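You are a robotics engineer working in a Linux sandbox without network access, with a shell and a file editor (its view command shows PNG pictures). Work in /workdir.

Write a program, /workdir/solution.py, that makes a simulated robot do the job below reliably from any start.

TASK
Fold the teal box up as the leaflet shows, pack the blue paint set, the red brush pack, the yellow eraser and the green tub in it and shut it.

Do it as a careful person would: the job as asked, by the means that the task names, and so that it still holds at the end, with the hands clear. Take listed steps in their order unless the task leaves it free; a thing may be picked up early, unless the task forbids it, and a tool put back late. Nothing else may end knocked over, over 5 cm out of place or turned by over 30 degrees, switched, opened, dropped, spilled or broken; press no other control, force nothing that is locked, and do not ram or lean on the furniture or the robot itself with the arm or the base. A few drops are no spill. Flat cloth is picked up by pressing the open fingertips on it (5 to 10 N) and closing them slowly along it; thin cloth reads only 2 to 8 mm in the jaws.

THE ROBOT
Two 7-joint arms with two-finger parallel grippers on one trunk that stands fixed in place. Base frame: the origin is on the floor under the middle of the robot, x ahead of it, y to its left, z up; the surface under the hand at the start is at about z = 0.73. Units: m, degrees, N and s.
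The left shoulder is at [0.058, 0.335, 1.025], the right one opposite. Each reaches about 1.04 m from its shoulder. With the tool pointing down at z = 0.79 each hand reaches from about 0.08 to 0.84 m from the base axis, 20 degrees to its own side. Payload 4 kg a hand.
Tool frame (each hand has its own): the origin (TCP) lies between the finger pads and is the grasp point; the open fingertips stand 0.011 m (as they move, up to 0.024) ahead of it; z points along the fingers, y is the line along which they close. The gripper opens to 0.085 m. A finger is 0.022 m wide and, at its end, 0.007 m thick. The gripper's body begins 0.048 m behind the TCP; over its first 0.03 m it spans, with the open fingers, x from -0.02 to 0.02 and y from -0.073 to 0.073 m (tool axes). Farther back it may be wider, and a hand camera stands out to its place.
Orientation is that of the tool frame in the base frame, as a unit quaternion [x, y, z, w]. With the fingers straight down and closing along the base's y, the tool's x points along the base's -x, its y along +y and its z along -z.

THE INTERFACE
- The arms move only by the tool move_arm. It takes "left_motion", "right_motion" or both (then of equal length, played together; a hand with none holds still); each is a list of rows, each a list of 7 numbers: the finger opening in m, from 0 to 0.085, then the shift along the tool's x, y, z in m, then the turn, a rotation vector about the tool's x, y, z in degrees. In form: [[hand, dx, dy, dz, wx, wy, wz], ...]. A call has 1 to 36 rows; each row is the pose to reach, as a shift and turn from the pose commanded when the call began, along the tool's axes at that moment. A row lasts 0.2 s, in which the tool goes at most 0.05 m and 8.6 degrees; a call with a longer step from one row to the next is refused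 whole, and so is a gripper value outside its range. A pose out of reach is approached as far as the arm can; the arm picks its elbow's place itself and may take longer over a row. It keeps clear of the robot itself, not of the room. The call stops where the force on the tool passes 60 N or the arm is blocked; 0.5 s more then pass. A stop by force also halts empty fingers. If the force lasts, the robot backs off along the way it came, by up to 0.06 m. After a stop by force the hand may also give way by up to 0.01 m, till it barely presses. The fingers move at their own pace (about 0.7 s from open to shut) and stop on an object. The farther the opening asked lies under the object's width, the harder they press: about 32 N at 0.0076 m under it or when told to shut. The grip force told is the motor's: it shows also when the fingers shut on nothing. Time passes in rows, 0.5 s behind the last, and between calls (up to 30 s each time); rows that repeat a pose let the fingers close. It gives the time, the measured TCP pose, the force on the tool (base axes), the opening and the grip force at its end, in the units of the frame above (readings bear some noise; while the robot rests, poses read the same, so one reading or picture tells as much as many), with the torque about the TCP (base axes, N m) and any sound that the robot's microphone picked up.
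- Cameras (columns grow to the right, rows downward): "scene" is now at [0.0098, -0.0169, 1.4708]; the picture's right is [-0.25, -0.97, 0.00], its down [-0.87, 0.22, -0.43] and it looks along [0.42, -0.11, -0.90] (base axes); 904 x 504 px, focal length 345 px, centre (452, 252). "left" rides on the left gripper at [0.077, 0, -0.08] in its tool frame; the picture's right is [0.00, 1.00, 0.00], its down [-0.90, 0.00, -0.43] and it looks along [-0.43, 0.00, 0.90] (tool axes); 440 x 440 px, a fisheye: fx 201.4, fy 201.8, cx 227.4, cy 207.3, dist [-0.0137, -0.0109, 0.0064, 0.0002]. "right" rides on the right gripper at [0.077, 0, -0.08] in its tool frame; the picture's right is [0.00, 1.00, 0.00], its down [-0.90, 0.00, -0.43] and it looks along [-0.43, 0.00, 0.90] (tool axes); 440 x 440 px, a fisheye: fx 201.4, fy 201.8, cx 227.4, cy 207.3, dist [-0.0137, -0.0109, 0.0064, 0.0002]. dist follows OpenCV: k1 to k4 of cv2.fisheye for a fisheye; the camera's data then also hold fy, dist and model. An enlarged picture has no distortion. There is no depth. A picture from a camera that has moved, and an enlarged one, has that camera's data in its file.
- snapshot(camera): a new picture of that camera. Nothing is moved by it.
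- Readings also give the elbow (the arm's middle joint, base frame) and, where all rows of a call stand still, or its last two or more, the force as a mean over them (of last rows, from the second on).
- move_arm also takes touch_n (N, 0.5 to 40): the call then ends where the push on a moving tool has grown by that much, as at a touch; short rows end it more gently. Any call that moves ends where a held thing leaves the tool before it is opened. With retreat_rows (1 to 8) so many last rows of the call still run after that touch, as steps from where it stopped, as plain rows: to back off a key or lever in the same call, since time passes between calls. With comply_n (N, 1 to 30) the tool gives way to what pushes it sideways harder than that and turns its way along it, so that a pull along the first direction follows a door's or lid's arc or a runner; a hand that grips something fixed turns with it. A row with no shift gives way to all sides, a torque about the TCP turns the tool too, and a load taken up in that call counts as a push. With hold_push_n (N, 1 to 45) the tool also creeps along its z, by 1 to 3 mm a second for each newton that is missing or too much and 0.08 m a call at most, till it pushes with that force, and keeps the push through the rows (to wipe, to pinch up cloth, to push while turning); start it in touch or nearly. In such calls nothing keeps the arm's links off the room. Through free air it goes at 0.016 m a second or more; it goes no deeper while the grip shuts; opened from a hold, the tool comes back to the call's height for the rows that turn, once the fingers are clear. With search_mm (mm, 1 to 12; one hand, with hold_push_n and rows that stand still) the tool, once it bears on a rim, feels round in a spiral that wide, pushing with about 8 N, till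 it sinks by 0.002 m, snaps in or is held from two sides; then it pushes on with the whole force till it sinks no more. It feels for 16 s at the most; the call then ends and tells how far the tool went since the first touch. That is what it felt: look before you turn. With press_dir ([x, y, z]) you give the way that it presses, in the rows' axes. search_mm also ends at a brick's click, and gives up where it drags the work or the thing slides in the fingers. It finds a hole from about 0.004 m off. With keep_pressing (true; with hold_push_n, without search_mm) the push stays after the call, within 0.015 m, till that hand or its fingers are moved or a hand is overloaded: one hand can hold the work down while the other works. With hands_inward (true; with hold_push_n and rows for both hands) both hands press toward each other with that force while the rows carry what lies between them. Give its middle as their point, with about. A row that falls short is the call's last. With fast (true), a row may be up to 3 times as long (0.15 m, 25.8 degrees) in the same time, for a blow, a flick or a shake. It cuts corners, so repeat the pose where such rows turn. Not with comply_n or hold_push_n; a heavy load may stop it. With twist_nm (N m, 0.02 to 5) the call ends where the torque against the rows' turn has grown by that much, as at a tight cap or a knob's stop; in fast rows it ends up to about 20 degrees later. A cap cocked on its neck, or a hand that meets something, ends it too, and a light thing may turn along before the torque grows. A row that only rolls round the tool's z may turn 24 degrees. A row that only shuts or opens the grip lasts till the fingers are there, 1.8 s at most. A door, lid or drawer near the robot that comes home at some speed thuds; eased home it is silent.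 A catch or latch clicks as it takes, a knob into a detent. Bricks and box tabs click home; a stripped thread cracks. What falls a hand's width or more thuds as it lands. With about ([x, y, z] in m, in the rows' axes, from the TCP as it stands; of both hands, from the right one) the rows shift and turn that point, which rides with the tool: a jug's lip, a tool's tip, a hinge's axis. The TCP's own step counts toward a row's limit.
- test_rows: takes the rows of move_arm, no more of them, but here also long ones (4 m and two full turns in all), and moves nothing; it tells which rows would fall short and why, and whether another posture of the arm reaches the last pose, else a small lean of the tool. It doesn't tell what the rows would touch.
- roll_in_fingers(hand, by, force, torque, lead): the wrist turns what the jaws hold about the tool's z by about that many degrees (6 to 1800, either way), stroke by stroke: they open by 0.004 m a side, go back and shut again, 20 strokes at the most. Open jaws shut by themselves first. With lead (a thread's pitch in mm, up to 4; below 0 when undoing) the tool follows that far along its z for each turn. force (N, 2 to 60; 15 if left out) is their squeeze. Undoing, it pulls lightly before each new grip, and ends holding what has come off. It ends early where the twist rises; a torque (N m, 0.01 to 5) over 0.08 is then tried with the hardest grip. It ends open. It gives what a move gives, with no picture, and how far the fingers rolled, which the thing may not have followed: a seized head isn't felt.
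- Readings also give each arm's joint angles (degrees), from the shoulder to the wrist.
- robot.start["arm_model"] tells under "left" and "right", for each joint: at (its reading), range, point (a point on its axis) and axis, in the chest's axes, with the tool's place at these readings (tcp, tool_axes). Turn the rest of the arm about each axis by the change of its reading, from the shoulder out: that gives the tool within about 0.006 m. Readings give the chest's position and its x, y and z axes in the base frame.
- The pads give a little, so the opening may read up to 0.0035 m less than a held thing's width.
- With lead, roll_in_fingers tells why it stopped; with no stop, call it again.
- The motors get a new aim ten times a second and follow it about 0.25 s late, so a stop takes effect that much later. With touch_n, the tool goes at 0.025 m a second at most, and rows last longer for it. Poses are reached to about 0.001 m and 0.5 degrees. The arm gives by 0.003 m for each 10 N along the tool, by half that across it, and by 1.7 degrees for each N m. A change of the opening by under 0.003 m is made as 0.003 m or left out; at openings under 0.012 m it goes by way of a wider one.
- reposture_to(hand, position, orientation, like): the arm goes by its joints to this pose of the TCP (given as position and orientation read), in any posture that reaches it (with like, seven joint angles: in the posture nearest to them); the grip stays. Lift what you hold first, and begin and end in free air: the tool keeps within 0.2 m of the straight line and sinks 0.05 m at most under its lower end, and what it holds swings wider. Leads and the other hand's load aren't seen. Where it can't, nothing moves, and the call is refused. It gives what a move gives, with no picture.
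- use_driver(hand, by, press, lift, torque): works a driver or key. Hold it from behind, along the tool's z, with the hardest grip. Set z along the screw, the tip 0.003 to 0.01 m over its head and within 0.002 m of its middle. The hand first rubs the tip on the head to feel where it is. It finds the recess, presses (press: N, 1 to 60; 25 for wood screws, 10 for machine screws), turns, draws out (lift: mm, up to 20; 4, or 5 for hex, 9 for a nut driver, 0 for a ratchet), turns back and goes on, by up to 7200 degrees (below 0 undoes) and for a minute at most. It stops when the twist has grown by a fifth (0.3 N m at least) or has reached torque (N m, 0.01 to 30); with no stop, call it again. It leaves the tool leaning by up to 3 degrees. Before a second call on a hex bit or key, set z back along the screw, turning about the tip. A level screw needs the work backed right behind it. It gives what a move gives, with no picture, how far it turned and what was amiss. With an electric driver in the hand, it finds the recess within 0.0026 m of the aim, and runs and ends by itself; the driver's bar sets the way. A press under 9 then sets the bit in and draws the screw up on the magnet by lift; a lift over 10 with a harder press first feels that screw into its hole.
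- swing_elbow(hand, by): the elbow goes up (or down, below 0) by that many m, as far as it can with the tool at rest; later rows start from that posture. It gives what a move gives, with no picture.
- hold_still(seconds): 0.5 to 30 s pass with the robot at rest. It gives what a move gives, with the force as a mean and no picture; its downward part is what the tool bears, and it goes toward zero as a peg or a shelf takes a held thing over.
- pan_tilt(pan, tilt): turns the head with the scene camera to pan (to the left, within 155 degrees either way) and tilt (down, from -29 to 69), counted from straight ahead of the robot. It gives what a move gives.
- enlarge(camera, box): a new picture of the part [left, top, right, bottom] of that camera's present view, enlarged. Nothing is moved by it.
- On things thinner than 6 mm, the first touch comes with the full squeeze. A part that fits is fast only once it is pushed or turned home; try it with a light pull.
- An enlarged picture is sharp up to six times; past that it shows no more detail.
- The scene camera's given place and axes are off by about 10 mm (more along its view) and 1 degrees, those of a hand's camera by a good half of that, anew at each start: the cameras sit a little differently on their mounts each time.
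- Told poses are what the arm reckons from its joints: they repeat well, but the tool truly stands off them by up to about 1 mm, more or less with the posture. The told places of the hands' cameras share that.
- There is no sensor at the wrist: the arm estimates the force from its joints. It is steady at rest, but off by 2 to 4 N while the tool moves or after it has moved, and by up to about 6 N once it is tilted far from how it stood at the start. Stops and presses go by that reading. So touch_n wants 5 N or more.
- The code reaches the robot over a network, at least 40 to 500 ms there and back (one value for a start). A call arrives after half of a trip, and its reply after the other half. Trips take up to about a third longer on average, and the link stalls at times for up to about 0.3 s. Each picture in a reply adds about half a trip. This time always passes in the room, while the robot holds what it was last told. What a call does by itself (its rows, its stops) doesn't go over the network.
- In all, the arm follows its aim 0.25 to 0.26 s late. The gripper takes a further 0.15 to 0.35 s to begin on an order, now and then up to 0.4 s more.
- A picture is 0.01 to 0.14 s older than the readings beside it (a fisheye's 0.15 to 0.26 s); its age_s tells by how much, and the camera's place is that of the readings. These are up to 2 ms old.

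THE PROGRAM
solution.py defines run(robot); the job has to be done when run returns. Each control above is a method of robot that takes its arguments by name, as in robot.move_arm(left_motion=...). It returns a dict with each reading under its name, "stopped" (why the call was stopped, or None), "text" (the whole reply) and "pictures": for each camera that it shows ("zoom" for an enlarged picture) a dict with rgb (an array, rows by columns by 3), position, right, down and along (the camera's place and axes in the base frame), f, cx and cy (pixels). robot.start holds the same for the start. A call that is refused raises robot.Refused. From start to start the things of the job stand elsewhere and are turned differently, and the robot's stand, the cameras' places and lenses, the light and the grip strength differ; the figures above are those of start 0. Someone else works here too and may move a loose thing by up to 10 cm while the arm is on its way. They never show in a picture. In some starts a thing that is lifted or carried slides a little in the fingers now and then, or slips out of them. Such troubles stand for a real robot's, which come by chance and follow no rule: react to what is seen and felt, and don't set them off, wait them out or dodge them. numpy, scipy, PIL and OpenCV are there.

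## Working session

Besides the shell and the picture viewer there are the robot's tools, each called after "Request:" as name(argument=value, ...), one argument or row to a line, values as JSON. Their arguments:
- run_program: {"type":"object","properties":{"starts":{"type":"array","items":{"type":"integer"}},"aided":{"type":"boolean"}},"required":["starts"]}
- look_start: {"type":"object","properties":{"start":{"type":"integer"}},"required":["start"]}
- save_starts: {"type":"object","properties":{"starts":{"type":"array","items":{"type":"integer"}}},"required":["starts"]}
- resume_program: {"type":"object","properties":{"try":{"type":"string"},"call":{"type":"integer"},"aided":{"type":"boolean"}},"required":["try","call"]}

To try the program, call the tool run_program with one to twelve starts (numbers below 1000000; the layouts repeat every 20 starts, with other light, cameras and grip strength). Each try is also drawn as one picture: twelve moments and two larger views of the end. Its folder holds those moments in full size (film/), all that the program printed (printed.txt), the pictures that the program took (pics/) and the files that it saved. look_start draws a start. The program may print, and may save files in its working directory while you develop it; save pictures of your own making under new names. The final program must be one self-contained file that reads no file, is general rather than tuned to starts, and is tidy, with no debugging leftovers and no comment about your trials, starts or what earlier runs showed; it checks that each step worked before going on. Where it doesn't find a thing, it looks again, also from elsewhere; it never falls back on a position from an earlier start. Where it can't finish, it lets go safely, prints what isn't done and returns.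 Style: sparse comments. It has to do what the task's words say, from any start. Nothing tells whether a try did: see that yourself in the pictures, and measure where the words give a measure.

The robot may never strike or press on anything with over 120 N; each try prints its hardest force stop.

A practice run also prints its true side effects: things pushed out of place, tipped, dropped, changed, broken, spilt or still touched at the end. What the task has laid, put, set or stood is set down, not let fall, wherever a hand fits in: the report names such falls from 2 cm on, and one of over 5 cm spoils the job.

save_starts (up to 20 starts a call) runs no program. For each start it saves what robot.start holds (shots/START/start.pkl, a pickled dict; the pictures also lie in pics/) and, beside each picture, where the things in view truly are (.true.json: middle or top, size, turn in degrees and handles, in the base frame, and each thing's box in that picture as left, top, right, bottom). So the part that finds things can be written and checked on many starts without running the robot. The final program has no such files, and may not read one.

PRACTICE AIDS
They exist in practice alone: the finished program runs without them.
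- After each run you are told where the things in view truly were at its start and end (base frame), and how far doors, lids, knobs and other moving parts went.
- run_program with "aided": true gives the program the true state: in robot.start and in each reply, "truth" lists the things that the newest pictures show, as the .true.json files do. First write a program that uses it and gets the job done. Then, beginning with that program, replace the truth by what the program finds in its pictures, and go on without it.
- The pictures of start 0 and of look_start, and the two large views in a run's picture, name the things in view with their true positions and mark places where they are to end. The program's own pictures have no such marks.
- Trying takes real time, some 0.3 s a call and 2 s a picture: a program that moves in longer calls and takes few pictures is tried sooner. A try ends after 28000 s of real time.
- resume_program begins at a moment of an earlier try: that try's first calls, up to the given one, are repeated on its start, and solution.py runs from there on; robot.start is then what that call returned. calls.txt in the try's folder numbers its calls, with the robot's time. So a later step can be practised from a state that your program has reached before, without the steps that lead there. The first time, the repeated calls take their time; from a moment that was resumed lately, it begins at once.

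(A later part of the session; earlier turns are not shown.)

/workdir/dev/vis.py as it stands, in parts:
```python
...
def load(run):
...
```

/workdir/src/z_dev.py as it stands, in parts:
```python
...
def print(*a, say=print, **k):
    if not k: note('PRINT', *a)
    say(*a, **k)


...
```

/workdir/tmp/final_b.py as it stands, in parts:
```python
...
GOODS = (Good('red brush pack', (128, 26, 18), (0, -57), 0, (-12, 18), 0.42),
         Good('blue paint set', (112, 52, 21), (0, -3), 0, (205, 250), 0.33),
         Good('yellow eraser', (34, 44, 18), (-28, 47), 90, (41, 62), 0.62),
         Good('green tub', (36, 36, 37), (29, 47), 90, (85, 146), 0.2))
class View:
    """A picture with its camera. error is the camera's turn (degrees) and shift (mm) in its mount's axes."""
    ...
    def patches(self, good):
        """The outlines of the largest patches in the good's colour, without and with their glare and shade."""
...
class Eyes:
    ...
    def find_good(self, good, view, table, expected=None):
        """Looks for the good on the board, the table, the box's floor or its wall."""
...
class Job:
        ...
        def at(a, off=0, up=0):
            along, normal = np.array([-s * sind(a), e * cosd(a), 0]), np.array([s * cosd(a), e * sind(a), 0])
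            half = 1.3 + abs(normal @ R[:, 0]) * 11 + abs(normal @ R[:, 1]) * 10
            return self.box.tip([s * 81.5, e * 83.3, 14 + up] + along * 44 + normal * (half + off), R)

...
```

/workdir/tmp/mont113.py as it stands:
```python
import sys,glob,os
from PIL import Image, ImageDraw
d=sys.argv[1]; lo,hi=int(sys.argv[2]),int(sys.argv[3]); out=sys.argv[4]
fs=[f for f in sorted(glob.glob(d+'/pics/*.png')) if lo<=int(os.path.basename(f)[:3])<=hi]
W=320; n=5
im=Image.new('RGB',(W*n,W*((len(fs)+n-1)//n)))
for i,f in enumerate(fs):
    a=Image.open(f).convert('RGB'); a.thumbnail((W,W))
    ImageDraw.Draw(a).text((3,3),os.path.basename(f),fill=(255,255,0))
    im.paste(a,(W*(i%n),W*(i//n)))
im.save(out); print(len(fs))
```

Request:
run_program(
  starts=[113,114,120,121,122,123],
)

```text
start 113: the program ran to its end; ended at 1098 s after 513 calls; force stops 0; side effects: none; picture: runs/077_start113/film.png
truly, at the start (base frame, m): teal box middle [0.443, -0.16, 0.731], turned 170.0 degrees; blue paint set middle [0.534, 0.166, 0.752], turned 180.0 degrees; teal box inside top [0.443, -0.161, 0.733], turned 170.0 degrees; red brush pack middle [0.533, 0.078, 0.751], turned 180.0 degrees; yellow eraser middle [0.576, 0.262, 0.751], turned 180.0 degrees; green tub middle [0.492, 0.263, 0.76], turned 180.0 degrees; starter goods board middle [0.534, 0.178, 0.736], turned 180.0 degrees; teal box front wall middle [0.462, -0.049, 0.731], turned to -0.0 degrees (shut 90.0, open 0.0); teal box wall top middle [0.467, -0.021, 0.731], turned to -0.0 degrees (shut 90.0, open 0.0); teal box inner wall middle [0.472, 0.007, 0.731], turned to -0.0 degrees (shut 90.0, open 0.0); teal box right front ear middle [0.357, -0.03, 0.731], turned to -0.0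 degrees (shut 90.0, open 0.0); teal box right side middle [0.337, -0.141, 0.731], turned to -0.0 degrees (shut 90.0, open 0.0); teal box left front ear middle [0.568, -0.067, 0.731], turned to -0.0 degrees (shut 90.0, open 0.0); teal box left side middle [0.548, -0.178, 0.731], turned to -0.0 degrees (shut 90.0, open 0.0); teal box back wall middle [0.423, -0.27, 0.731], turned to -0.0 degrees (shut 90.0, open 0.0); teal box right back ear middle [0.318, -0.251, 0.731], turned to 0.0 degrees (shut 90.0, open 0.0)
truly, at the end (base frame, m): teal box middle [0.458, -0.183, 0.731], turned 176.0 degrees; blue paint set middle [0.459, -0.204, 0.743], turned 175.0 degrees; teal box inside top [0.458, -0.184, 0.733], turned 176.0 degrees; red brush pack middle [0.455, -0.243, 0.742], turned 175.0 degrees; yellow eraser middle [0.435, -0.137, 0.75], turned 85.0 degrees; green tub middle [0.492, -0.14, 0.751], turned -177.0 degrees; teal box wall top middle [0.464, -0.099, 0.783], turned to 84.9 degrees (shut 90.0, open 0.0); teal box front wall middle [0.464, -0.096, 0.757], turned to 89.5 degrees (shut 90.0, open 0.0); teal box inner wall middle [0.464, -0.103, 0.758], turned to 94.3 degrees (shut 90.0, open 0.0); teal box lid flap middle [0.464, -0.107, 0.758], turned to 88.8 degrees (shut 90.0, open 0.0); teal box right front ear middle [0.412, -0.096, 0.757], turned to 89.6 degrees (shut 90.0, open 0.0); teal box back wall middle [0.451, -0.269, 0.757], turned to 89.7 degrees (shut 90.0, open 0.0); teal box left back ear middle [0.505, -0.27, 0.757], turned to 89.6 degrees (shut 90.0, open 0.0); teal box right back ear middle [0.399, -0.262, 0.757], turned to 89.6 degrees (shut 90.0, open 0.0); teal box lid middle [0.458, -0.188, 0.781], turned to 91.4 degrees (shut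 90.0, open 0.0); teal box right lid wing middle [0.38, -0.179, 0.761], turned to 87.9 degrees (shut 90.0, open 0.0)
truly, parts that move: teal box front wall turns from 90 (shut) to 0 (open) degrees: -0 at the start, -0.7 to 90.7 on the way, 89.5 at the end; teal box wall top turns from 90 (shut) to 0 (open) degrees: -0 at the start, -1.6 to 93.8 on the way, 84.9 at the end; teal box inner wall turns from 90 (shut) to 0 (open) degrees: -0 at the start, -0 to 110 on the way, 94.3 at the end; teal box right front ear turns from 90 (shut) to 0 (open) degrees: -0 at the start, -27.9 to 152.9 on the way, 89.6 at the end; teal box right side turns from 90 (shut) to 0 (open) degrees: -0 at the start, -0 to 146.8 on the way, 88.8 at the end; teal box left front ear turns from 90 (shut) to 0 (open) degrees: -0 at the start, -27.9 to 151 on the way, 89.6 at the end; teal box left side turns from 90 (shut) to 0 (open) degrees: -0 at the start, -0 to 146.8 on the way, 88.9 at the end; teal box back wall turns from 90 (shut) to 0 (open) degrees: -0 at the start, -0.8 to 90.5 on the way, 89.7 at the end
Trouble: packing the yellow eraser
Trouble: packing the yellow eraser
The box is folded, packed and shut.

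start 114: the program ran to its end; ended at 774 s after 339 calls; force stops 0; side effects: none; picture: runs/077_start114/film.png
truly, at the start (base frame, m): teal box middle [0.56, -0.168, 0.731], turned -172.0 degrees; blue paint set middle [0.656, 0.193, 0.752], turned -76.0 degrees; teal box inside top [0.56, -0.17, 0.733], turned -172.0 degrees; red brush pack middle [0.741, 0.215, 0.751], turned -76.0 degrees; yellow eraser middle [0.551, 0.209, 0.751], turned -76.0 degrees; green tub middle [0.572, 0.128, 0.76], turned -76.0 degrees; starter goods board middle [0.644, 0.19, 0.736], turned -76.0 degrees; teal box right side middle [0.453, -0.183, 0.731], turned to -0.0 degrees (shut 90.0, open 0.0); teal box back wall middle [0.575, -0.279, 0.731], turned to -0.0 degrees (shut 90.0, open 0.0); teal box right back ear middle [0.469, -0.293, 0.731], turned to 0.0 degrees (shut 90.0, open 0.0); teal box front wall middle [0.544, -0.057, 0.731], turned to -0.0 degrees (shut 90.0, open 0.0); teal box right front ear middle [0.438, -0.071, 0.731], turned to -0.0 degrees (shut 90.0, open 0.0); teal box wall top middle [0.54, -0.028, 0.731], turned to -0.0 degrees (shut 90.0, open 0.0); teal box left side middle [0.666, -0.154, 0.731], turned to -0.0 degrees (shut 90.0, open 0.0); teal box inner wall middle [0.536, 0.0, 0.731], turned to -0.0 degrees (shut 90.0, open 0.0); teal box left back ear middle [0.681, -0.264, 0.731], turned to 0.0 degrees (shut 90.0, open 0.0)
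truly, at the end (base frame, m): teal box middle [0.461, -0.195, 0.731], turned 177.0 degrees; blue paint set middle [0.461, -0.197, 0.743], turned -3.0 degrees; teal box inside top [0.461, -0.197, 0.733], turned 177.0 degrees; red brush pack middle [0.46, -0.252, 0.742], turned -3.0 degrees; yellow eraser middle [0.439, -0.149, 0.742], turned 177.0 degrees; green tub middle [0.494, -0.152, 0.751], turned 177.0 degrees; teal box wall top middle [0.465, -0.112, 0.782], turned to 91.2 degrees (shut 90.0, open 0.0); teal box front wall middle [0.465, -0.108, 0.757], turned to 89.4 degrees (shut 90.0, open 0.0); teal box inner wall middle [0.465, -0.115, 0.757], turned to 88.0 degrees (shut 90.0, open 0.0); teal box lid flap middle [0.464, -0.12, 0.757], turned to 86.4 degrees (shut 90.0, open 0.0); teal box right front ear middle [0.412, -0.109, 0.757], turned to 89.6 degrees (shut 90.0, open 0.0); teal box back wall middle [0.457, -0.282, 0.757], turned to 88.2 degrees (shut 90.0, open 0.0); teal box left back ear middle [0.51, -0.281, 0.757], turned to 89.5 degrees (shut 90.0, open 0.0); teal box right back ear middle [0.404, -0.276, 0.757], turned to 89.5 degrees (shut 90.0, open 0.0); teal box lid middle [0.461, -0.201, 0.78], turned to 93.5 degrees (shut 90.0, open 0.0); teal box left lid wing middle [0.538, -0.202, 0.76], turned to 88.0 degrees (shut 90.0, open 0.0)
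truly, parts that move: teal box right side turns from 90 (shut) to 0 (open) degrees: -0 at the start, -0 to 147.8 on the way, 89.5 at the end; teal box back wall turns from 90 (shut) to 0 (open) degrees: -0 at the start, -0.2 to 90.5 on the way, 88.2 at the end; teal box right back ear turns from 90 (shut) to 0 (open) degrees: 0 at the start, -32.4 to 154.2 on the way, 89.5 at the end; teal box front wall turns from 90 (shut) to 0 (open) degrees: -0 at the start, -0.1 to 90.7 on the way, 89.4 at the end; teal box right front ear turns from 90 (shut) to 0 (open) degrees: -0 at the start, -32.5 to 150.6 on the way, 89.6 at the end; teal box wall top turns from 90 (shut) to 0 (open) degrees: -0 at the start, -1.6 to 91.3 on the way, 91.2 at the end; teal box left side turns from 90 (shut) to 0 (open) degrees: -0 at the start, -0.3 to 146.8 on the way, 89.5 at the end; teal box inner wall turns from 90 (shut) to 0 (open) degrees: -0 at the start, -0 to 109.1 on the way, 88 at the end
The box is folded, packed and shut.

start 120: the program ran to its end; ended at 856 s after 332 calls; force stops 0; side effects: none; picture: runs/077_start120/film.png
truly, at the start (base frame, m): teal box middle [0.525, -0.21, 0.731], turned 147.0 degrees; blue paint set middle [0.664, 0.217, 0.752], turned -10.0 degrees; teal box inside top [0.524, -0.211, 0.733], turned 147.0 degrees; red brush pack middle [0.68, 0.304, 0.751], turned -10.0 degrees; yellow eraser middle [0.606, 0.129, 0.751], turned -10.0 degrees; green tub middle [0.688, 0.114, 0.76], turned -10.0 degrees; starter goods board middle [0.662, 0.205, 0.736], turned -10.0 degrees; teal box right side middle [0.435, -0.151, 0.731], turned to 0.0 degrees (shut 90.0, open 0.0); teal box right back ear middle [0.374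, -0.245, 0.731], turned to 0.0 degrees (shut 90.0, open 0.0); teal box right front ear middle [0.497, -0.057, 0.731], turned to -0.0 degrees (shut 90.0, open 0.0); teal box back wall middle [0.463, -0.304, 0.731], turned to -0.0 degrees (shut 90.0, open 0.0); teal box front wall middle [0.586, -0.116, 0.731], turned to -0.0 degrees (shut 90.0, open 0.0); teal box wall top middle [0.602, -0.091, 0.731], turned to -0.0 degrees (shut 90.0, open 0.0); teal box right lid wing middle [0.322, -0.343, 0.731], turned to 0.0 degrees (shut 90.0, open 0.0); teal box left side middle [0.615, -0.268, 0.731], turned to -0.0 degrees (shut 90.0, open 0.0); teal box inner wall middle [0.618, -0.068, 0.731], turned to -0.0 degrees (shut 90.0, open 0.0)
truly, at the end (base frame, m): teal box middle [0.46, -0.194, 0.731], turned 178.0 degrees; blue paint set middle [0.461, -0.198, 0.743], turned -2.0 degrees; teal box inside top [0.46, -0.196, 0.733], turned 178.0 degrees; red brush pack middle [0.458, -0.252, 0.742], turned -2.0 degrees; yellow eraser middle [0.434, -0.148, 0.742], turned -3.0 degrees; green tub middle [0.492, -0.151, 0.751], turned -11.0 degrees; teal box wall top middle [0.463, -0.111, 0.783], turned to 90.5 degrees (shut 90.0, open 0.0); teal box front wall middle [0.463, -0.107, 0.757], turned to 89.4 degrees (shut 90.0, open 0.0); teal box inner wall middle [0.463, -0.114, 0.757], turned to 88.7 degrees (shut 90.0, open 0.0); teal box lid flap middle [0.463, -0.119, 0.758], turned to 86.9 degrees (shut 90.0, open 0.0); teal box right front ear middle [0.411, -0.109, 0.757], turned to 89.6 degrees (shut 90.0, open 0.0); teal box back wall middle [0.457, -0.281, 0.757], turned to 88.3 degrees (shut 90.0, open 0.0); teal box left back ear middle [0.51, -0.279, 0.757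], turned to 89.7 degrees (shut 90.0, open 0.0); teal box right back ear middle [0.404, -0.276, 0.757], turned to 89.7 degrees (shut 90.0, open 0.0); teal box lid middle [0.46, -0.201, 0.781], turned to 93.0 degrees (shut 90.0, open 0.0); teal box right lid wing middle [0.382, -0.195, 0.761], turned to 88.1 degrees (shut 90.0, open 0.0)
truly, parts that move: teal box right side turns from 90 (shut) to 0 (open) degrees: 0 at the start, 0 to 147.6 on the way, 89.3 at the end; teal box right back ear turns from 90 (shut) to 0 (open) degrees: 0 at the start, -30.9 to 155.5 on the way, 89.7 at the end; teal box right front ear turns from 90 (shut) to 0 (open) degrees: -0 at the start, -31 to 148.8 on the way, 89.6 at the end; teal box back wall turns from 90 (shut) to 0 (open) degrees: -0 at the start, -0.8 to 90.5 on the way, 88.3 at the end; teal box front wall turns from 90 (shut) to 0 (open) degrees: -0 at the start, -0.1 to 90.6 on the way, 89.4 at the end; teal box wall top turns from 90 (shut) to 0 (open) degrees: -0 at the start, -1.6 to 92.2 on the way, 90.5 at the end; teal box right lid wing turns from 90 (shut) to 0 (open) degrees: 0 at the start, 0 to 147.6 on the way, 88.1 at the end; teal box left side turns from 90 (shut) to 0 (open) degrees: -0 at the start, -0 to 147.8 on the way, 89.3 at the end
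The box is folded, packed and shut.

start 121: the program ran to its end; ended at 923 s after 342 calls; force stops 0; side effects: none; picture: runs/077_start121/film.png
truly, at the start (base frame, m): teal box middle [0.472, -0.249, 0.731], turned 142.0 degrees; blue paint set middle [0.421, 0.212, 0.752], turned 36.0 degrees; teal box inside top [0.471, -0.251, 0.733], turned 142.0 degrees; red brush pack middle [0.37, 0.283, 0.751], turned 36.0 degrees; yellow eraser middle [0.444, 0.108, 0.751], turned 36.0 degrees; green tub middle [0.512, 0.157, 0.76], turned 36.0 degrees; starter goods board middle [0.428, 0.202, 0.736], turned 36.0 degrees; teal box left side middle [0.557, -0.315, 0.731], turned to -0.0 degrees (shut 90.0, open 0.0); teal box back wall middle [0.403, -0.338, 0.731], turned to -0.0 degrees (shut 90.0, open 0.0); teal box front wall middle [0.541, -0.161, 0.731], turned to -0.0 degrees (shut 90.0, open 0.0); teal box right side middle [0.388, -0.184, 0.731], turned to -0.0 degrees (shut 90.0, open 0.0); teal box wall top middle [0.559, -0.138, 0.731], turned to -0.0 degrees (shut 90.0, open 0.0); teal box left back ear middle [0.488, -0.403, 0.731], turned to 0.0 degrees (shut 90.0, open 0.0); teal box left front ear middle [0.626, -0.227, 0.731], turned to -0.0 degrees (shut 90.0, open 0.0); teal box right back ear middle [0.319, -0.272, 0.731], turned to 0.0 degrees (shut 90.0, open 0.0); teal box right front ear middle [0.457, -0.095, 0.731], turned to -0.0 degrees (shut 90.0, open 0.0)
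truly, at the end (base frame, m): teal box middle [0.459, -0.195, 0.731], turned 179.0 degrees; blue paint set middle [0.462, -0.2, 0.743], turned -2.0 degrees; teal box inside top [0.459, -0.197, 0.733], turned 179.0 degrees; red brush pack middle [0.458, -0.256, 0.742], turned -1.0 degrees; yellow eraser middle [0.433, -0.149, 0.742], turned -2.0 degrees; green tub middle [0.489, -0.152, 0.751], turned 36.0 degrees; teal box wall top middle [0.461, -0.112, 0.782], turned to 91.8 degrees (shut 90.0, open 0.0); teal box front wall middle [0.461, -0.108, 0.757], turned to 89.4 degrees (shut 90.0, open 0.0); teal box inner wall middle [0.461, -0.115, 0.757], turned to 87.4 degrees (shut 90.0, open 0.0); teal box lid flap middle [0.46, -0.119, 0.757], turned to 87.7 degrees (shut 90.0, open 0.0); teal box right front ear middle [0.408, -0.11, 0.757], turned to 89.6 degrees (shut 90.0, open 0.0); teal box back wall middle [0.456, -0.282, 0.757], turned to 89.1 degrees (shut 90.0, open 0.0); teal box left back ear middle [0.509, -0.28, 0.757], turned to 89.6 degrees (shut 90.0, open 0.0); teal box right back ear middle [0.403, -0.277, 0.757], turned to 89.6 degrees (shut 90.0, open 0.0); teal box lid middle [0.458, -0.201, 0.78], turned to 92.4 degrees (shut 90.0, open 0.0); teal box right lid wing middle [0.381, -0.196, 0.761], turned to 88.0 degrees (shut 90.0, open 0.0)
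truly, parts that move: teal box left side turns from 90 (shut) to 0 (open) degrees: -0 at the start, -0 to 149.2 on the way, 89.8 at the end; teal box back wall turns from 90 (shut) to 0 (open) degrees: -0 at the start, -0.7 to 90.5 on the way, 89.1 at the end; teal box front wall turns from 90 (shut) to 0 (open) degrees: -0 at the start, -0.1 to 90.6 on the way, 89.4 at the end; teal box right side turns from 90 (shut) to 0 (open) degrees: -0 at the start, -0 to 146.8 on the way, 89.7 at the end; teal box wall top turns from 90 (shut) to 0 (open) degrees: -0 at the start, -1.6 to 92.8 on the way, 91.8 at the end; teal box left back ear turns from 90 (shut) to 0 (open) degrees: 0 at the start, -38.5 to 153.6 on the way, 89.6 at the end; teal box left front ear turns from 90 (shut) to 0 (open) degrees: -0 at the start, -38.6 to 148.6 on the way, 89.6 at the end; teal box right back ear turns from 90 (shut) to 0 (open) degrees: 0 at the start, -27.9 to 155.3 on the way, 89.6 at the end
The box is folded, packed and shut.

start 122: the program ran to its end; ended at 845 s after 352 calls; force stops 0; side effects: none; picture: runs/077_start122/film.png
truly, at the start (base frame, m): teal box middle [0.481, -0.108, 0.731], turned -171.0 degrees; blue paint set middle [0.541, 0.208, 0.752], turned -108.0 degrees; teal box inside top [0.482, -0.11, 0.733], turned -171.0 degrees; red brush pack middle [0.625, 0.181, 0.751], turned -108.0 degrees; yellow eraser middle [0.462, 0.278, 0.751], turned -108.0 degrees; green tub middle [0.436, 0.198, 0.76], turned -108.0 degrees; teal box back wall middle [0.499, -0.219, 0.731], turned to -0.0 degrees (shut 90.0, open 0.0); teal box left side middle [0.587, -0.091, 0.731], turned to -0.0 degrees (shut 90.0, open 0.0);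 teal box left back ear middle [0.604, -0.202, 0.731], turned to 0.0 degrees (shut 90.0, open 0.0); teal box right side middle [0.376, -0.125, 0.731], turned to -0.0 degrees (shut 90.0, open 0.0); teal box right back ear middle [0.393, -0.235, 0.731], turned to 0.0 degrees (shut 90.0, open 0.0); starter box leaflet middle [0.767, -0.142, 0.863], turned -87.0 degrees; teal box front wall middle [0.464, 0.003, 0.731], turned to -0.0 degrees (shut 90.0, open 0.0); teal box lid middle [0.515, -0.325, 0.731], turned to 0.0 degrees (shut 90.0, open 0.0); teal box left front ear middle [0.57, 0.02, 0.731], turned to -0.0 degrees (shut 90.0, open 0.0); teal box left lid wing middle [0.612, -0.313, 0.731], turned to 0.0 degrees (shut 90.0, open 0.0)
truly, at the end (base frame, m): teal box middle [0.46, -0.193, 0.731], turned 178.0 degrees; blue paint set middle [0.461, -0.198, 0.743], turned 177.0 degrees; teal box inside top [0.46, -0.195, 0.733], turned 178.0 degrees; red brush pack middle [0.456, -0.255, 0.742], turned 178.0 degrees; yellow eraser middle [0.435, -0.146, 0.742], turned 177.0 degrees; green tub middle [0.49, -0.149, 0.751], turned -108.0 degrees; teal box wall top middle [0.463, -0.11, 0.782], turned to 92.0 degrees (shut 90.0, open 0.0); teal box front wall middle [0.464, -0.107, 0.757], turned to 89.4 degrees (shut 90.0, open 0.0); teal box inner wall middle [0.463, -0.114, 0.757], turned to 87.2 degrees (shut 90.0, open 0.0); teal box lid flap middle [0.463, -0.117, 0.758], turned to 88.1 degrees (shut 90.0, open 0.0); teal box right front ear middle [0.411, -0.108, 0.757], turned to 89.6 degrees (shut 90.0, open 0.0); teal box back wall middle [0.456, -0.28, 0.757], turned to 89.4 degrees (shut 90.0, open 0.0); teal box left back ear middle [0.509, -0.279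, 0.757], turned to 89.6 degrees (shut 90.0, open 0.0); teal box right back ear middle [0.403, -0.274, 0.757], turned to 89.8 degrees (shut 90.0, open 0.0); teal box lid middle [0.46, -0.199, 0.781], turned to 92.0 degrees (shut 90.0, open 0.0); teal box right lid wing middle [0.382, -0.193, 0.761], turned to 88.0 degrees (shut 90.0, open 0.0)
truly, parts that move: teal box back wall turns from 90 (shut) to 0 (open) degrees: -0 at the start, -0.9 to 90.5 on the way, 89.4 at the end; teal box left side turns from 90 (shut) to 0 (open) degrees: -0 at the start, -0 to 146.8 on the way, 89.4 at the end; teal box left back ear turns from 90 (shut) to 0 (open) degrees: 0 at the start, -27.9 to 155.2 on the way, 89.6 at the end; teal box right side turns from 90 (shut) to 0 (open) degrees: -0 at the start, -0 to 146.7 on the way, 89.8 at the end; teal box right back ear turns from 90 (shut) to 0 (open) degrees: 0 at the start, -27.9 to 152.9 on the way, 89.8 at the end; teal box front wall turns from 90 (shut) to 0 (open) degrees: -0 at the start, -0.1 to 90.7 on the way, 89.4 at the end; teal box lid turns from 90 (shut) to 0 (open) degrees: 0 at the start, 0 to 92 on the way, 92 at the end; teal box left front ear turns from 90 (shut) to 0 (open) degrees: -0 at the start, -28 to 151.5 on the way, 89.6 at the end
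The box is folded, packed and shut.

start 123: the program ran to its end; ended at 863 s after 346 calls; force stops 0; side effects: none; picture: runs/077_start123/film.png
truly, at the start (base frame, m): teal box middle [0.49, -0.135, 0.731], turned 162.0 degrees; blue paint set middle [0.567, 0.223, 0.752], turned -150.0 degrees; teal box inside top [0.489, -0.137, 0.733], turned 162.0 degrees; red brush pack middle [0.611, 0.147, 0.751], turned -150.0 degrees; yellow eraser middle [0.555, 0.328, 0.751], turned -150.0 degrees; green tub middle [0.482, 0.287, 0.76], turned -150.0 degrees; teal box right side middle [0.388, -0.102, 0.731], turned to -0.0 degrees (shut 90.0, open 0.0); teal box front wall middle [0.524, -0.028, 0.731], turned to -0.0 degrees (shut 90.0, open 0.0); teal box right front ear middle [0.422, 0.005, 0.731], turned to -0.0 degrees (shut 90.0, open 0.0); starter goods board middle [0.561, 0.234, 0.736], turned -150.0 degrees; teal box wall top middle [0.533, -0.001, 0.731], turned to -0.0 degrees (shut 90.0, open 0.0); teal box back wall middle [0.455, -0.242, 0.731], turned to -0.0 degrees (shut 90.0, open 0.0); teal box right back ear middle [0.354, -0.209, 0.731], turned to 0.0 degrees (shut 90.0, open 0.0); teal box left side middle [0.592, -0.168, 0.731], turned to -0.0 degrees (shut 90.0, open 0.0); teal box inner wall middle [0.542, 0.027, 0.731], turned to -0.0 degrees (shut 90.0, open 0.0); teal box left front ear middle [0.626, -0.061, 0.731], turned to -0.0 degrees (shut 90.0, open 0.0)
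truly, at the end (base frame, m): teal box middle [0.459, -0.19, 0.731], turned 179.0 degrees; blue paint set middle [0.461, -0.194, 0.743], turned 179.0 degrees; teal box inside top [0.459, -0.191, 0.733], turned 179.0 degrees; red brush pack middle [0.46, -0.249, 0.742], turned 179.0 degrees; yellow eraser middle [0.432, -0.144, 0.742], turned 179.0 degrees; green tub middle [0.488, -0.144, 0.751], turned -148.0 degrees; teal box wall top middle [0.461, -0.106, 0.783], turned to 89.9 degrees (shut 90.0, open 0.0); teal box front wall middle [0.461, -0.103, 0.757], turned to 89.4 degrees (shut 90.0, open 0.0); teal box inner wall middle [0.461, -0.11, 0.757], turned to 89.3 degrees (shut 90.0, open 0.0); teal box lid flap middle [0.461, -0.113, 0.758], turned to 88.6 degrees (shut 90.0, open 0.0); teal box right front ear middle [0.408, -0.105, 0.757], turned to 89.6 degrees (shut 90.0, open 0.0); teal box back wall middle [0.458, -0.276, 0.757], turned to 89.8 degrees (shut 90.0, open 0.0); teal box left back ear middle [0.511, -0.274, 0.757], turned to 89.6 degrees (shut 90.0, open 0.0); teal box right back ear middle [0.404, -0.272, 0.757], turned to 89.6 degrees (shut 90.0, open 0.0); teal box lid middle [0.459, -0.195, 0.781], turned to 91.5 degrees (shut 90.0, open 0.0); teal box right lid wing middle [0.382, -0.19, 0.761], turned to 87.9 degrees (shut 90.0, open 0.0)
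truly, parts that move: teal box right side turns from 90 (shut) to 0 (open) degrees: -0 at the start, -0 to 146.7 on the way, 89.2 at the end; teal box front wall turns from 90 (shut) to 0 (open) degrees: -0 at the start, -0.1 to 90.6 on the way, 89.4 at the end; teal box right front ear turns from 90 (shut) to 0 (open) degrees: -0 at the start, -27.9 to 151.8 on the way, 89.6 at the end; teal box wall top turns from 90 (shut) to 0 (open) degrees: -0 at the start, -1.6 to 94.1 on the way, 89.9 at the end; teal box back wall turns from 90 (shut) to 0 (open) degrees: -0 at the start, -0.7 to 90.5 on the way, 89.8 at the end; teal box right back ear turns from 90 (shut) to 0 (open) degrees: 0 at the start, -27.9 to 153.6 on the way, 89.6 at the end; teal box left side turns from 90 (shut) to 0 (open) degrees: -0 at the start, -0 to 147.5 on the way, 89.2 at the end; teal box inner wall turns from 90 (shut) to 0 (open) degrees: -0 at the start, -0 to 109.8 on the way, 89.3 at the end
The box is folded, packed and shut.
```

```bash
cd /workdir; ls runs/077_start113/pics | grep png | tail -120 | tr '\n' ' '; python3 tmp/mont113.py runs/077_start113 296 420 tmp/m.png
```

```text
065_zoom.png 072_zoom.png 073_zoom.png 093_zoom.png 096_zoom.png 101_zoom.png 108_zoom.png 109_zoom.png 127_zoom.png 129_zoom.png 133_zoom.png 141_zoom.png 148_zoom.png 151_zoom.png 156_zoom.png 163_zoom.png 170_zoom.png 173_zoom.png 178_zoom.png 180_zoom.png 184_zoom.png 192_zoom.png 198_zoom.png 217_zoom.png 231_zoom.png 238_zoom.png 241_zoom.png 242_zoom.png 244_zoom.png 248_zoom.png 255_zoom.png 264_zoom.png 273_zoom.png 274_zoom.png 283_zoom.png 284_zoom.png 293_zoom.png 294_zoom.png 297_zoom.png 300_left.png 304_zoom.png 306_zoom.png 308_left.png 313_left.png 315_zoom.png 318_left.png 322_zoom.png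 324_zoom.png 326_left.png 330_left.png 332_zoom.png 336_left.png 338_left.png 345_zoom.png 348_left.png 350_left.png 354_zoom.png 359_zoom.png 360_zoom.png 363_left.png 366_left.png 369_left.png 372_left.png 374_zoom.png 381_zoom.png 383_zoom.png 384_zoom.png 387_left.png 390_left.png 393_left.png 396_left.png 398_zoom.png 406_zoom.png 411_zoom.png 412_zoom.png 415_left.png 418_left.png 421_left.png 424_left.png 431_zoom.png 432_zoom.png 435_left.png 438_left.png 441_left.png 444_left.png 446_zoom.png 454_zoom.png 459_zoom.png 460_zoom.png 463_left.png 466_left.png 469_left.png 472_left.png 474_zoom.png 482_zoom.png 487_zoom.png 488_zoom.png 491_left.png 494_left.png 497_left.png 500_left.png 505_zoom.png 506_zoom.png 510_left.png 513_left.png 517_zoom.png 519_zoom.png 521_left.png 525_left.png 527_zoom.png 530_left.png 534_zoom.png 536_zoom.png 538_left.png 543_left.png 546_zoom.png 547_zoom.png 548_zoom.png 564_zoom.png 565_zoom.png 39
```

View /workdir/tmp/m.png

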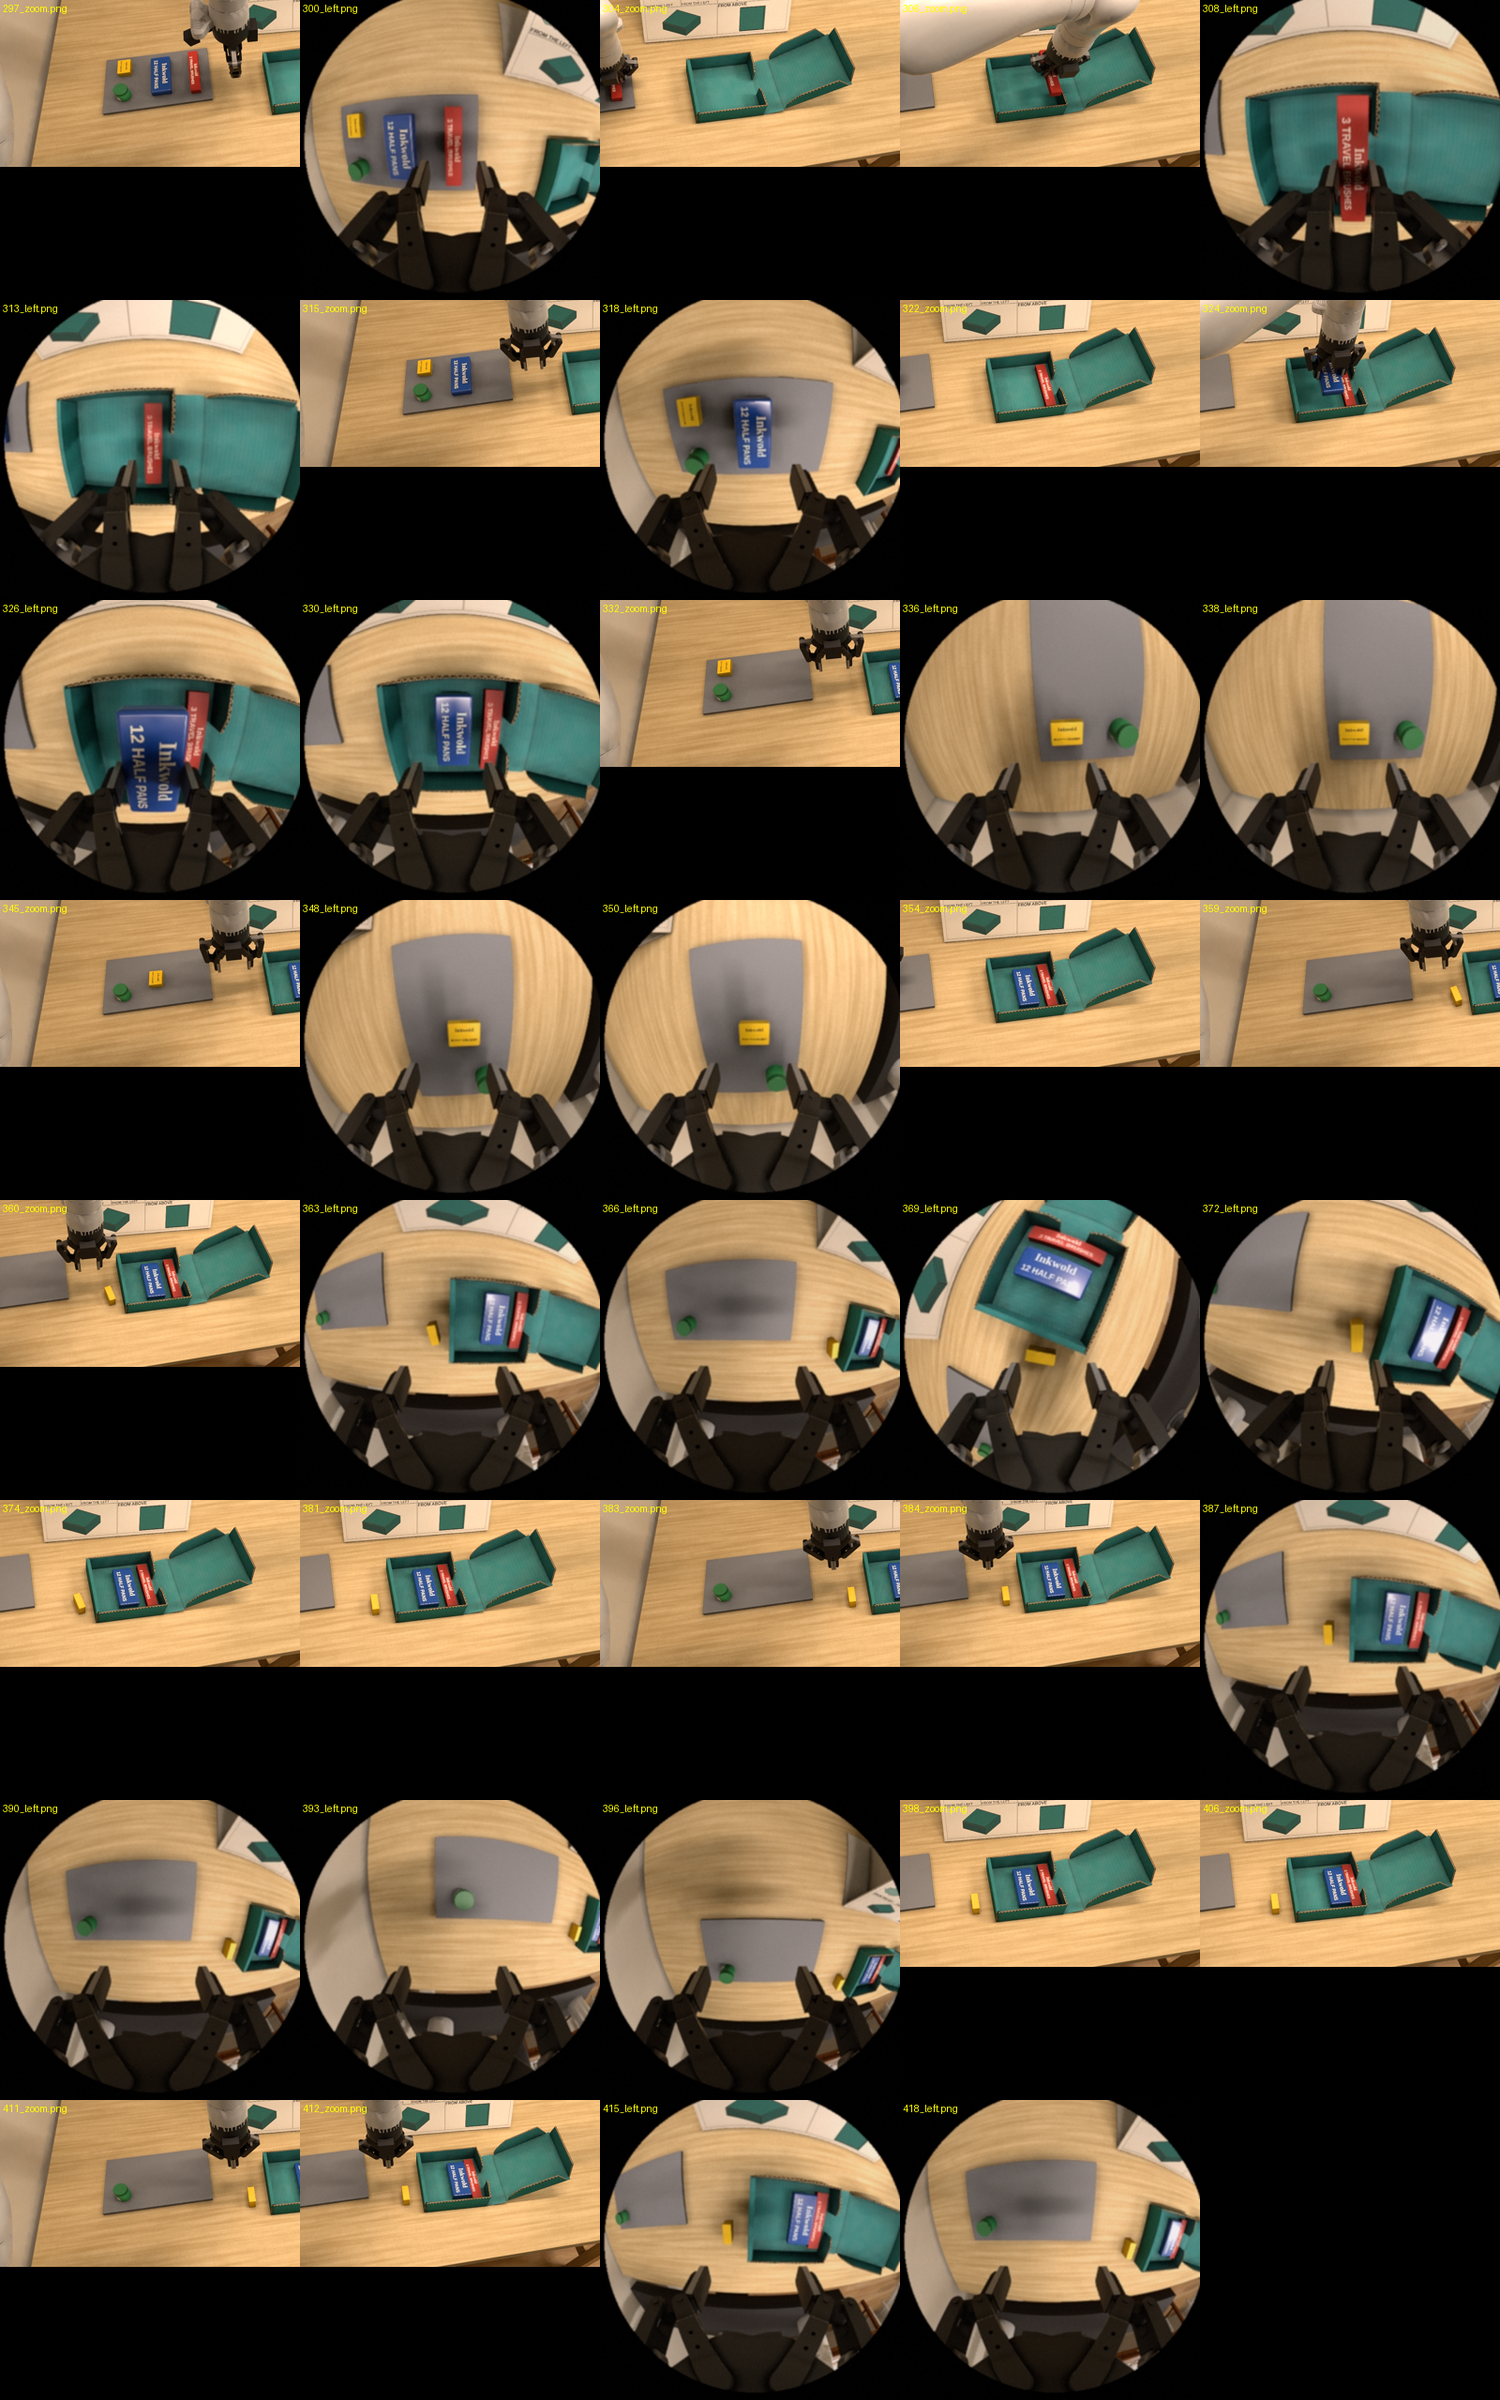

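```bash
cd /workdir; cp tmp/final_b.py solution.py; cat > tmp/t44.py <<'E'
import sys,json,glob,numpy as np,cv2
sys.path.insert(0,'/workdir')
import solution as S
from PIL import Image
def view(f):
    j=json.load(open(f[:-4]+'.json')); p={k:(np.array(v) if isinstance(v,list) and k!='dist' else v) for k,v in j.items()}
    p['rgb']=np.array(Image.open(f).convert('RGB')); return S.View(p,np.zeros(6))
if __name__=='__main__':
  g=S.GOODS[2]; tiles=[]
  for n,(u,v_) in (('360_zoom',(330,288)),('359_zoom',(772,287)),('363_left',(195,197)),('372_left',(230,198)),('387_left',(187,195)),('390_left',(337,218))):
    v=view('runs/077_start113/pics/%s.png'%n); s=S.Eyes(None).find_good(g,v,0.73)
    r=45 if 'zoom' in n else 30; c=(slice(v_-r,v_+r),slice(u-r,u+r)); h,sa,va=cv2.split(v.hsv[c])
    print(n,s and (s.at.o.round(3),s.size,round(s.misfit,1)),'table',np.median(h[:8]).round(),np.median(sa[:8]).round(2),np.median(va[:8]).round(),'mid',v.hsv[v_,u].round(2))
    a=np.ascontiguousarray(v.rgb.astype(np.uint8))
    for k in v.patches(g): cv2.polylines(a,[k],True,(255,0,255))
    f=lambda x: cv2.cvtColor(cv2.applyColorMap(np.uint8(np.clip(x,0,1)*255),cv2.COLORMAP_JET),cv2.COLOR_BGR2RGB)
    tiles.append(np.vstack([cv2.resize(x,(240,240),interpolation=cv2.INTER_NEAREST) for x in (a[c],f((h-25)/30),f((sa-.3)/.7))]))
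  Image.fromarray(np.hstack(tiles)).save('tmp/m.png')
E
python3 tmp/t44.py
```

```text
360_zoom None table 34.0 0.54 162.0 mid [ 45.62   0.77 253.58]
359_zoom None table 34.0 0.54 163.0 mid [ 44.97   0.78 254.32]
363_left None table 34.0 0.48 136.0 mid [ 42.77   0.85 224.7 ]
372_left None table 34.0 0.54 100.0 mid [ 42.56   0.87 185.69]
387_left None table 34.0 0.47 147.0 mid [ 42.7    0.86 219.65]
390_left None table 33.0 0.44 216.0 mid [ 46.42   0.65 220.53]
```

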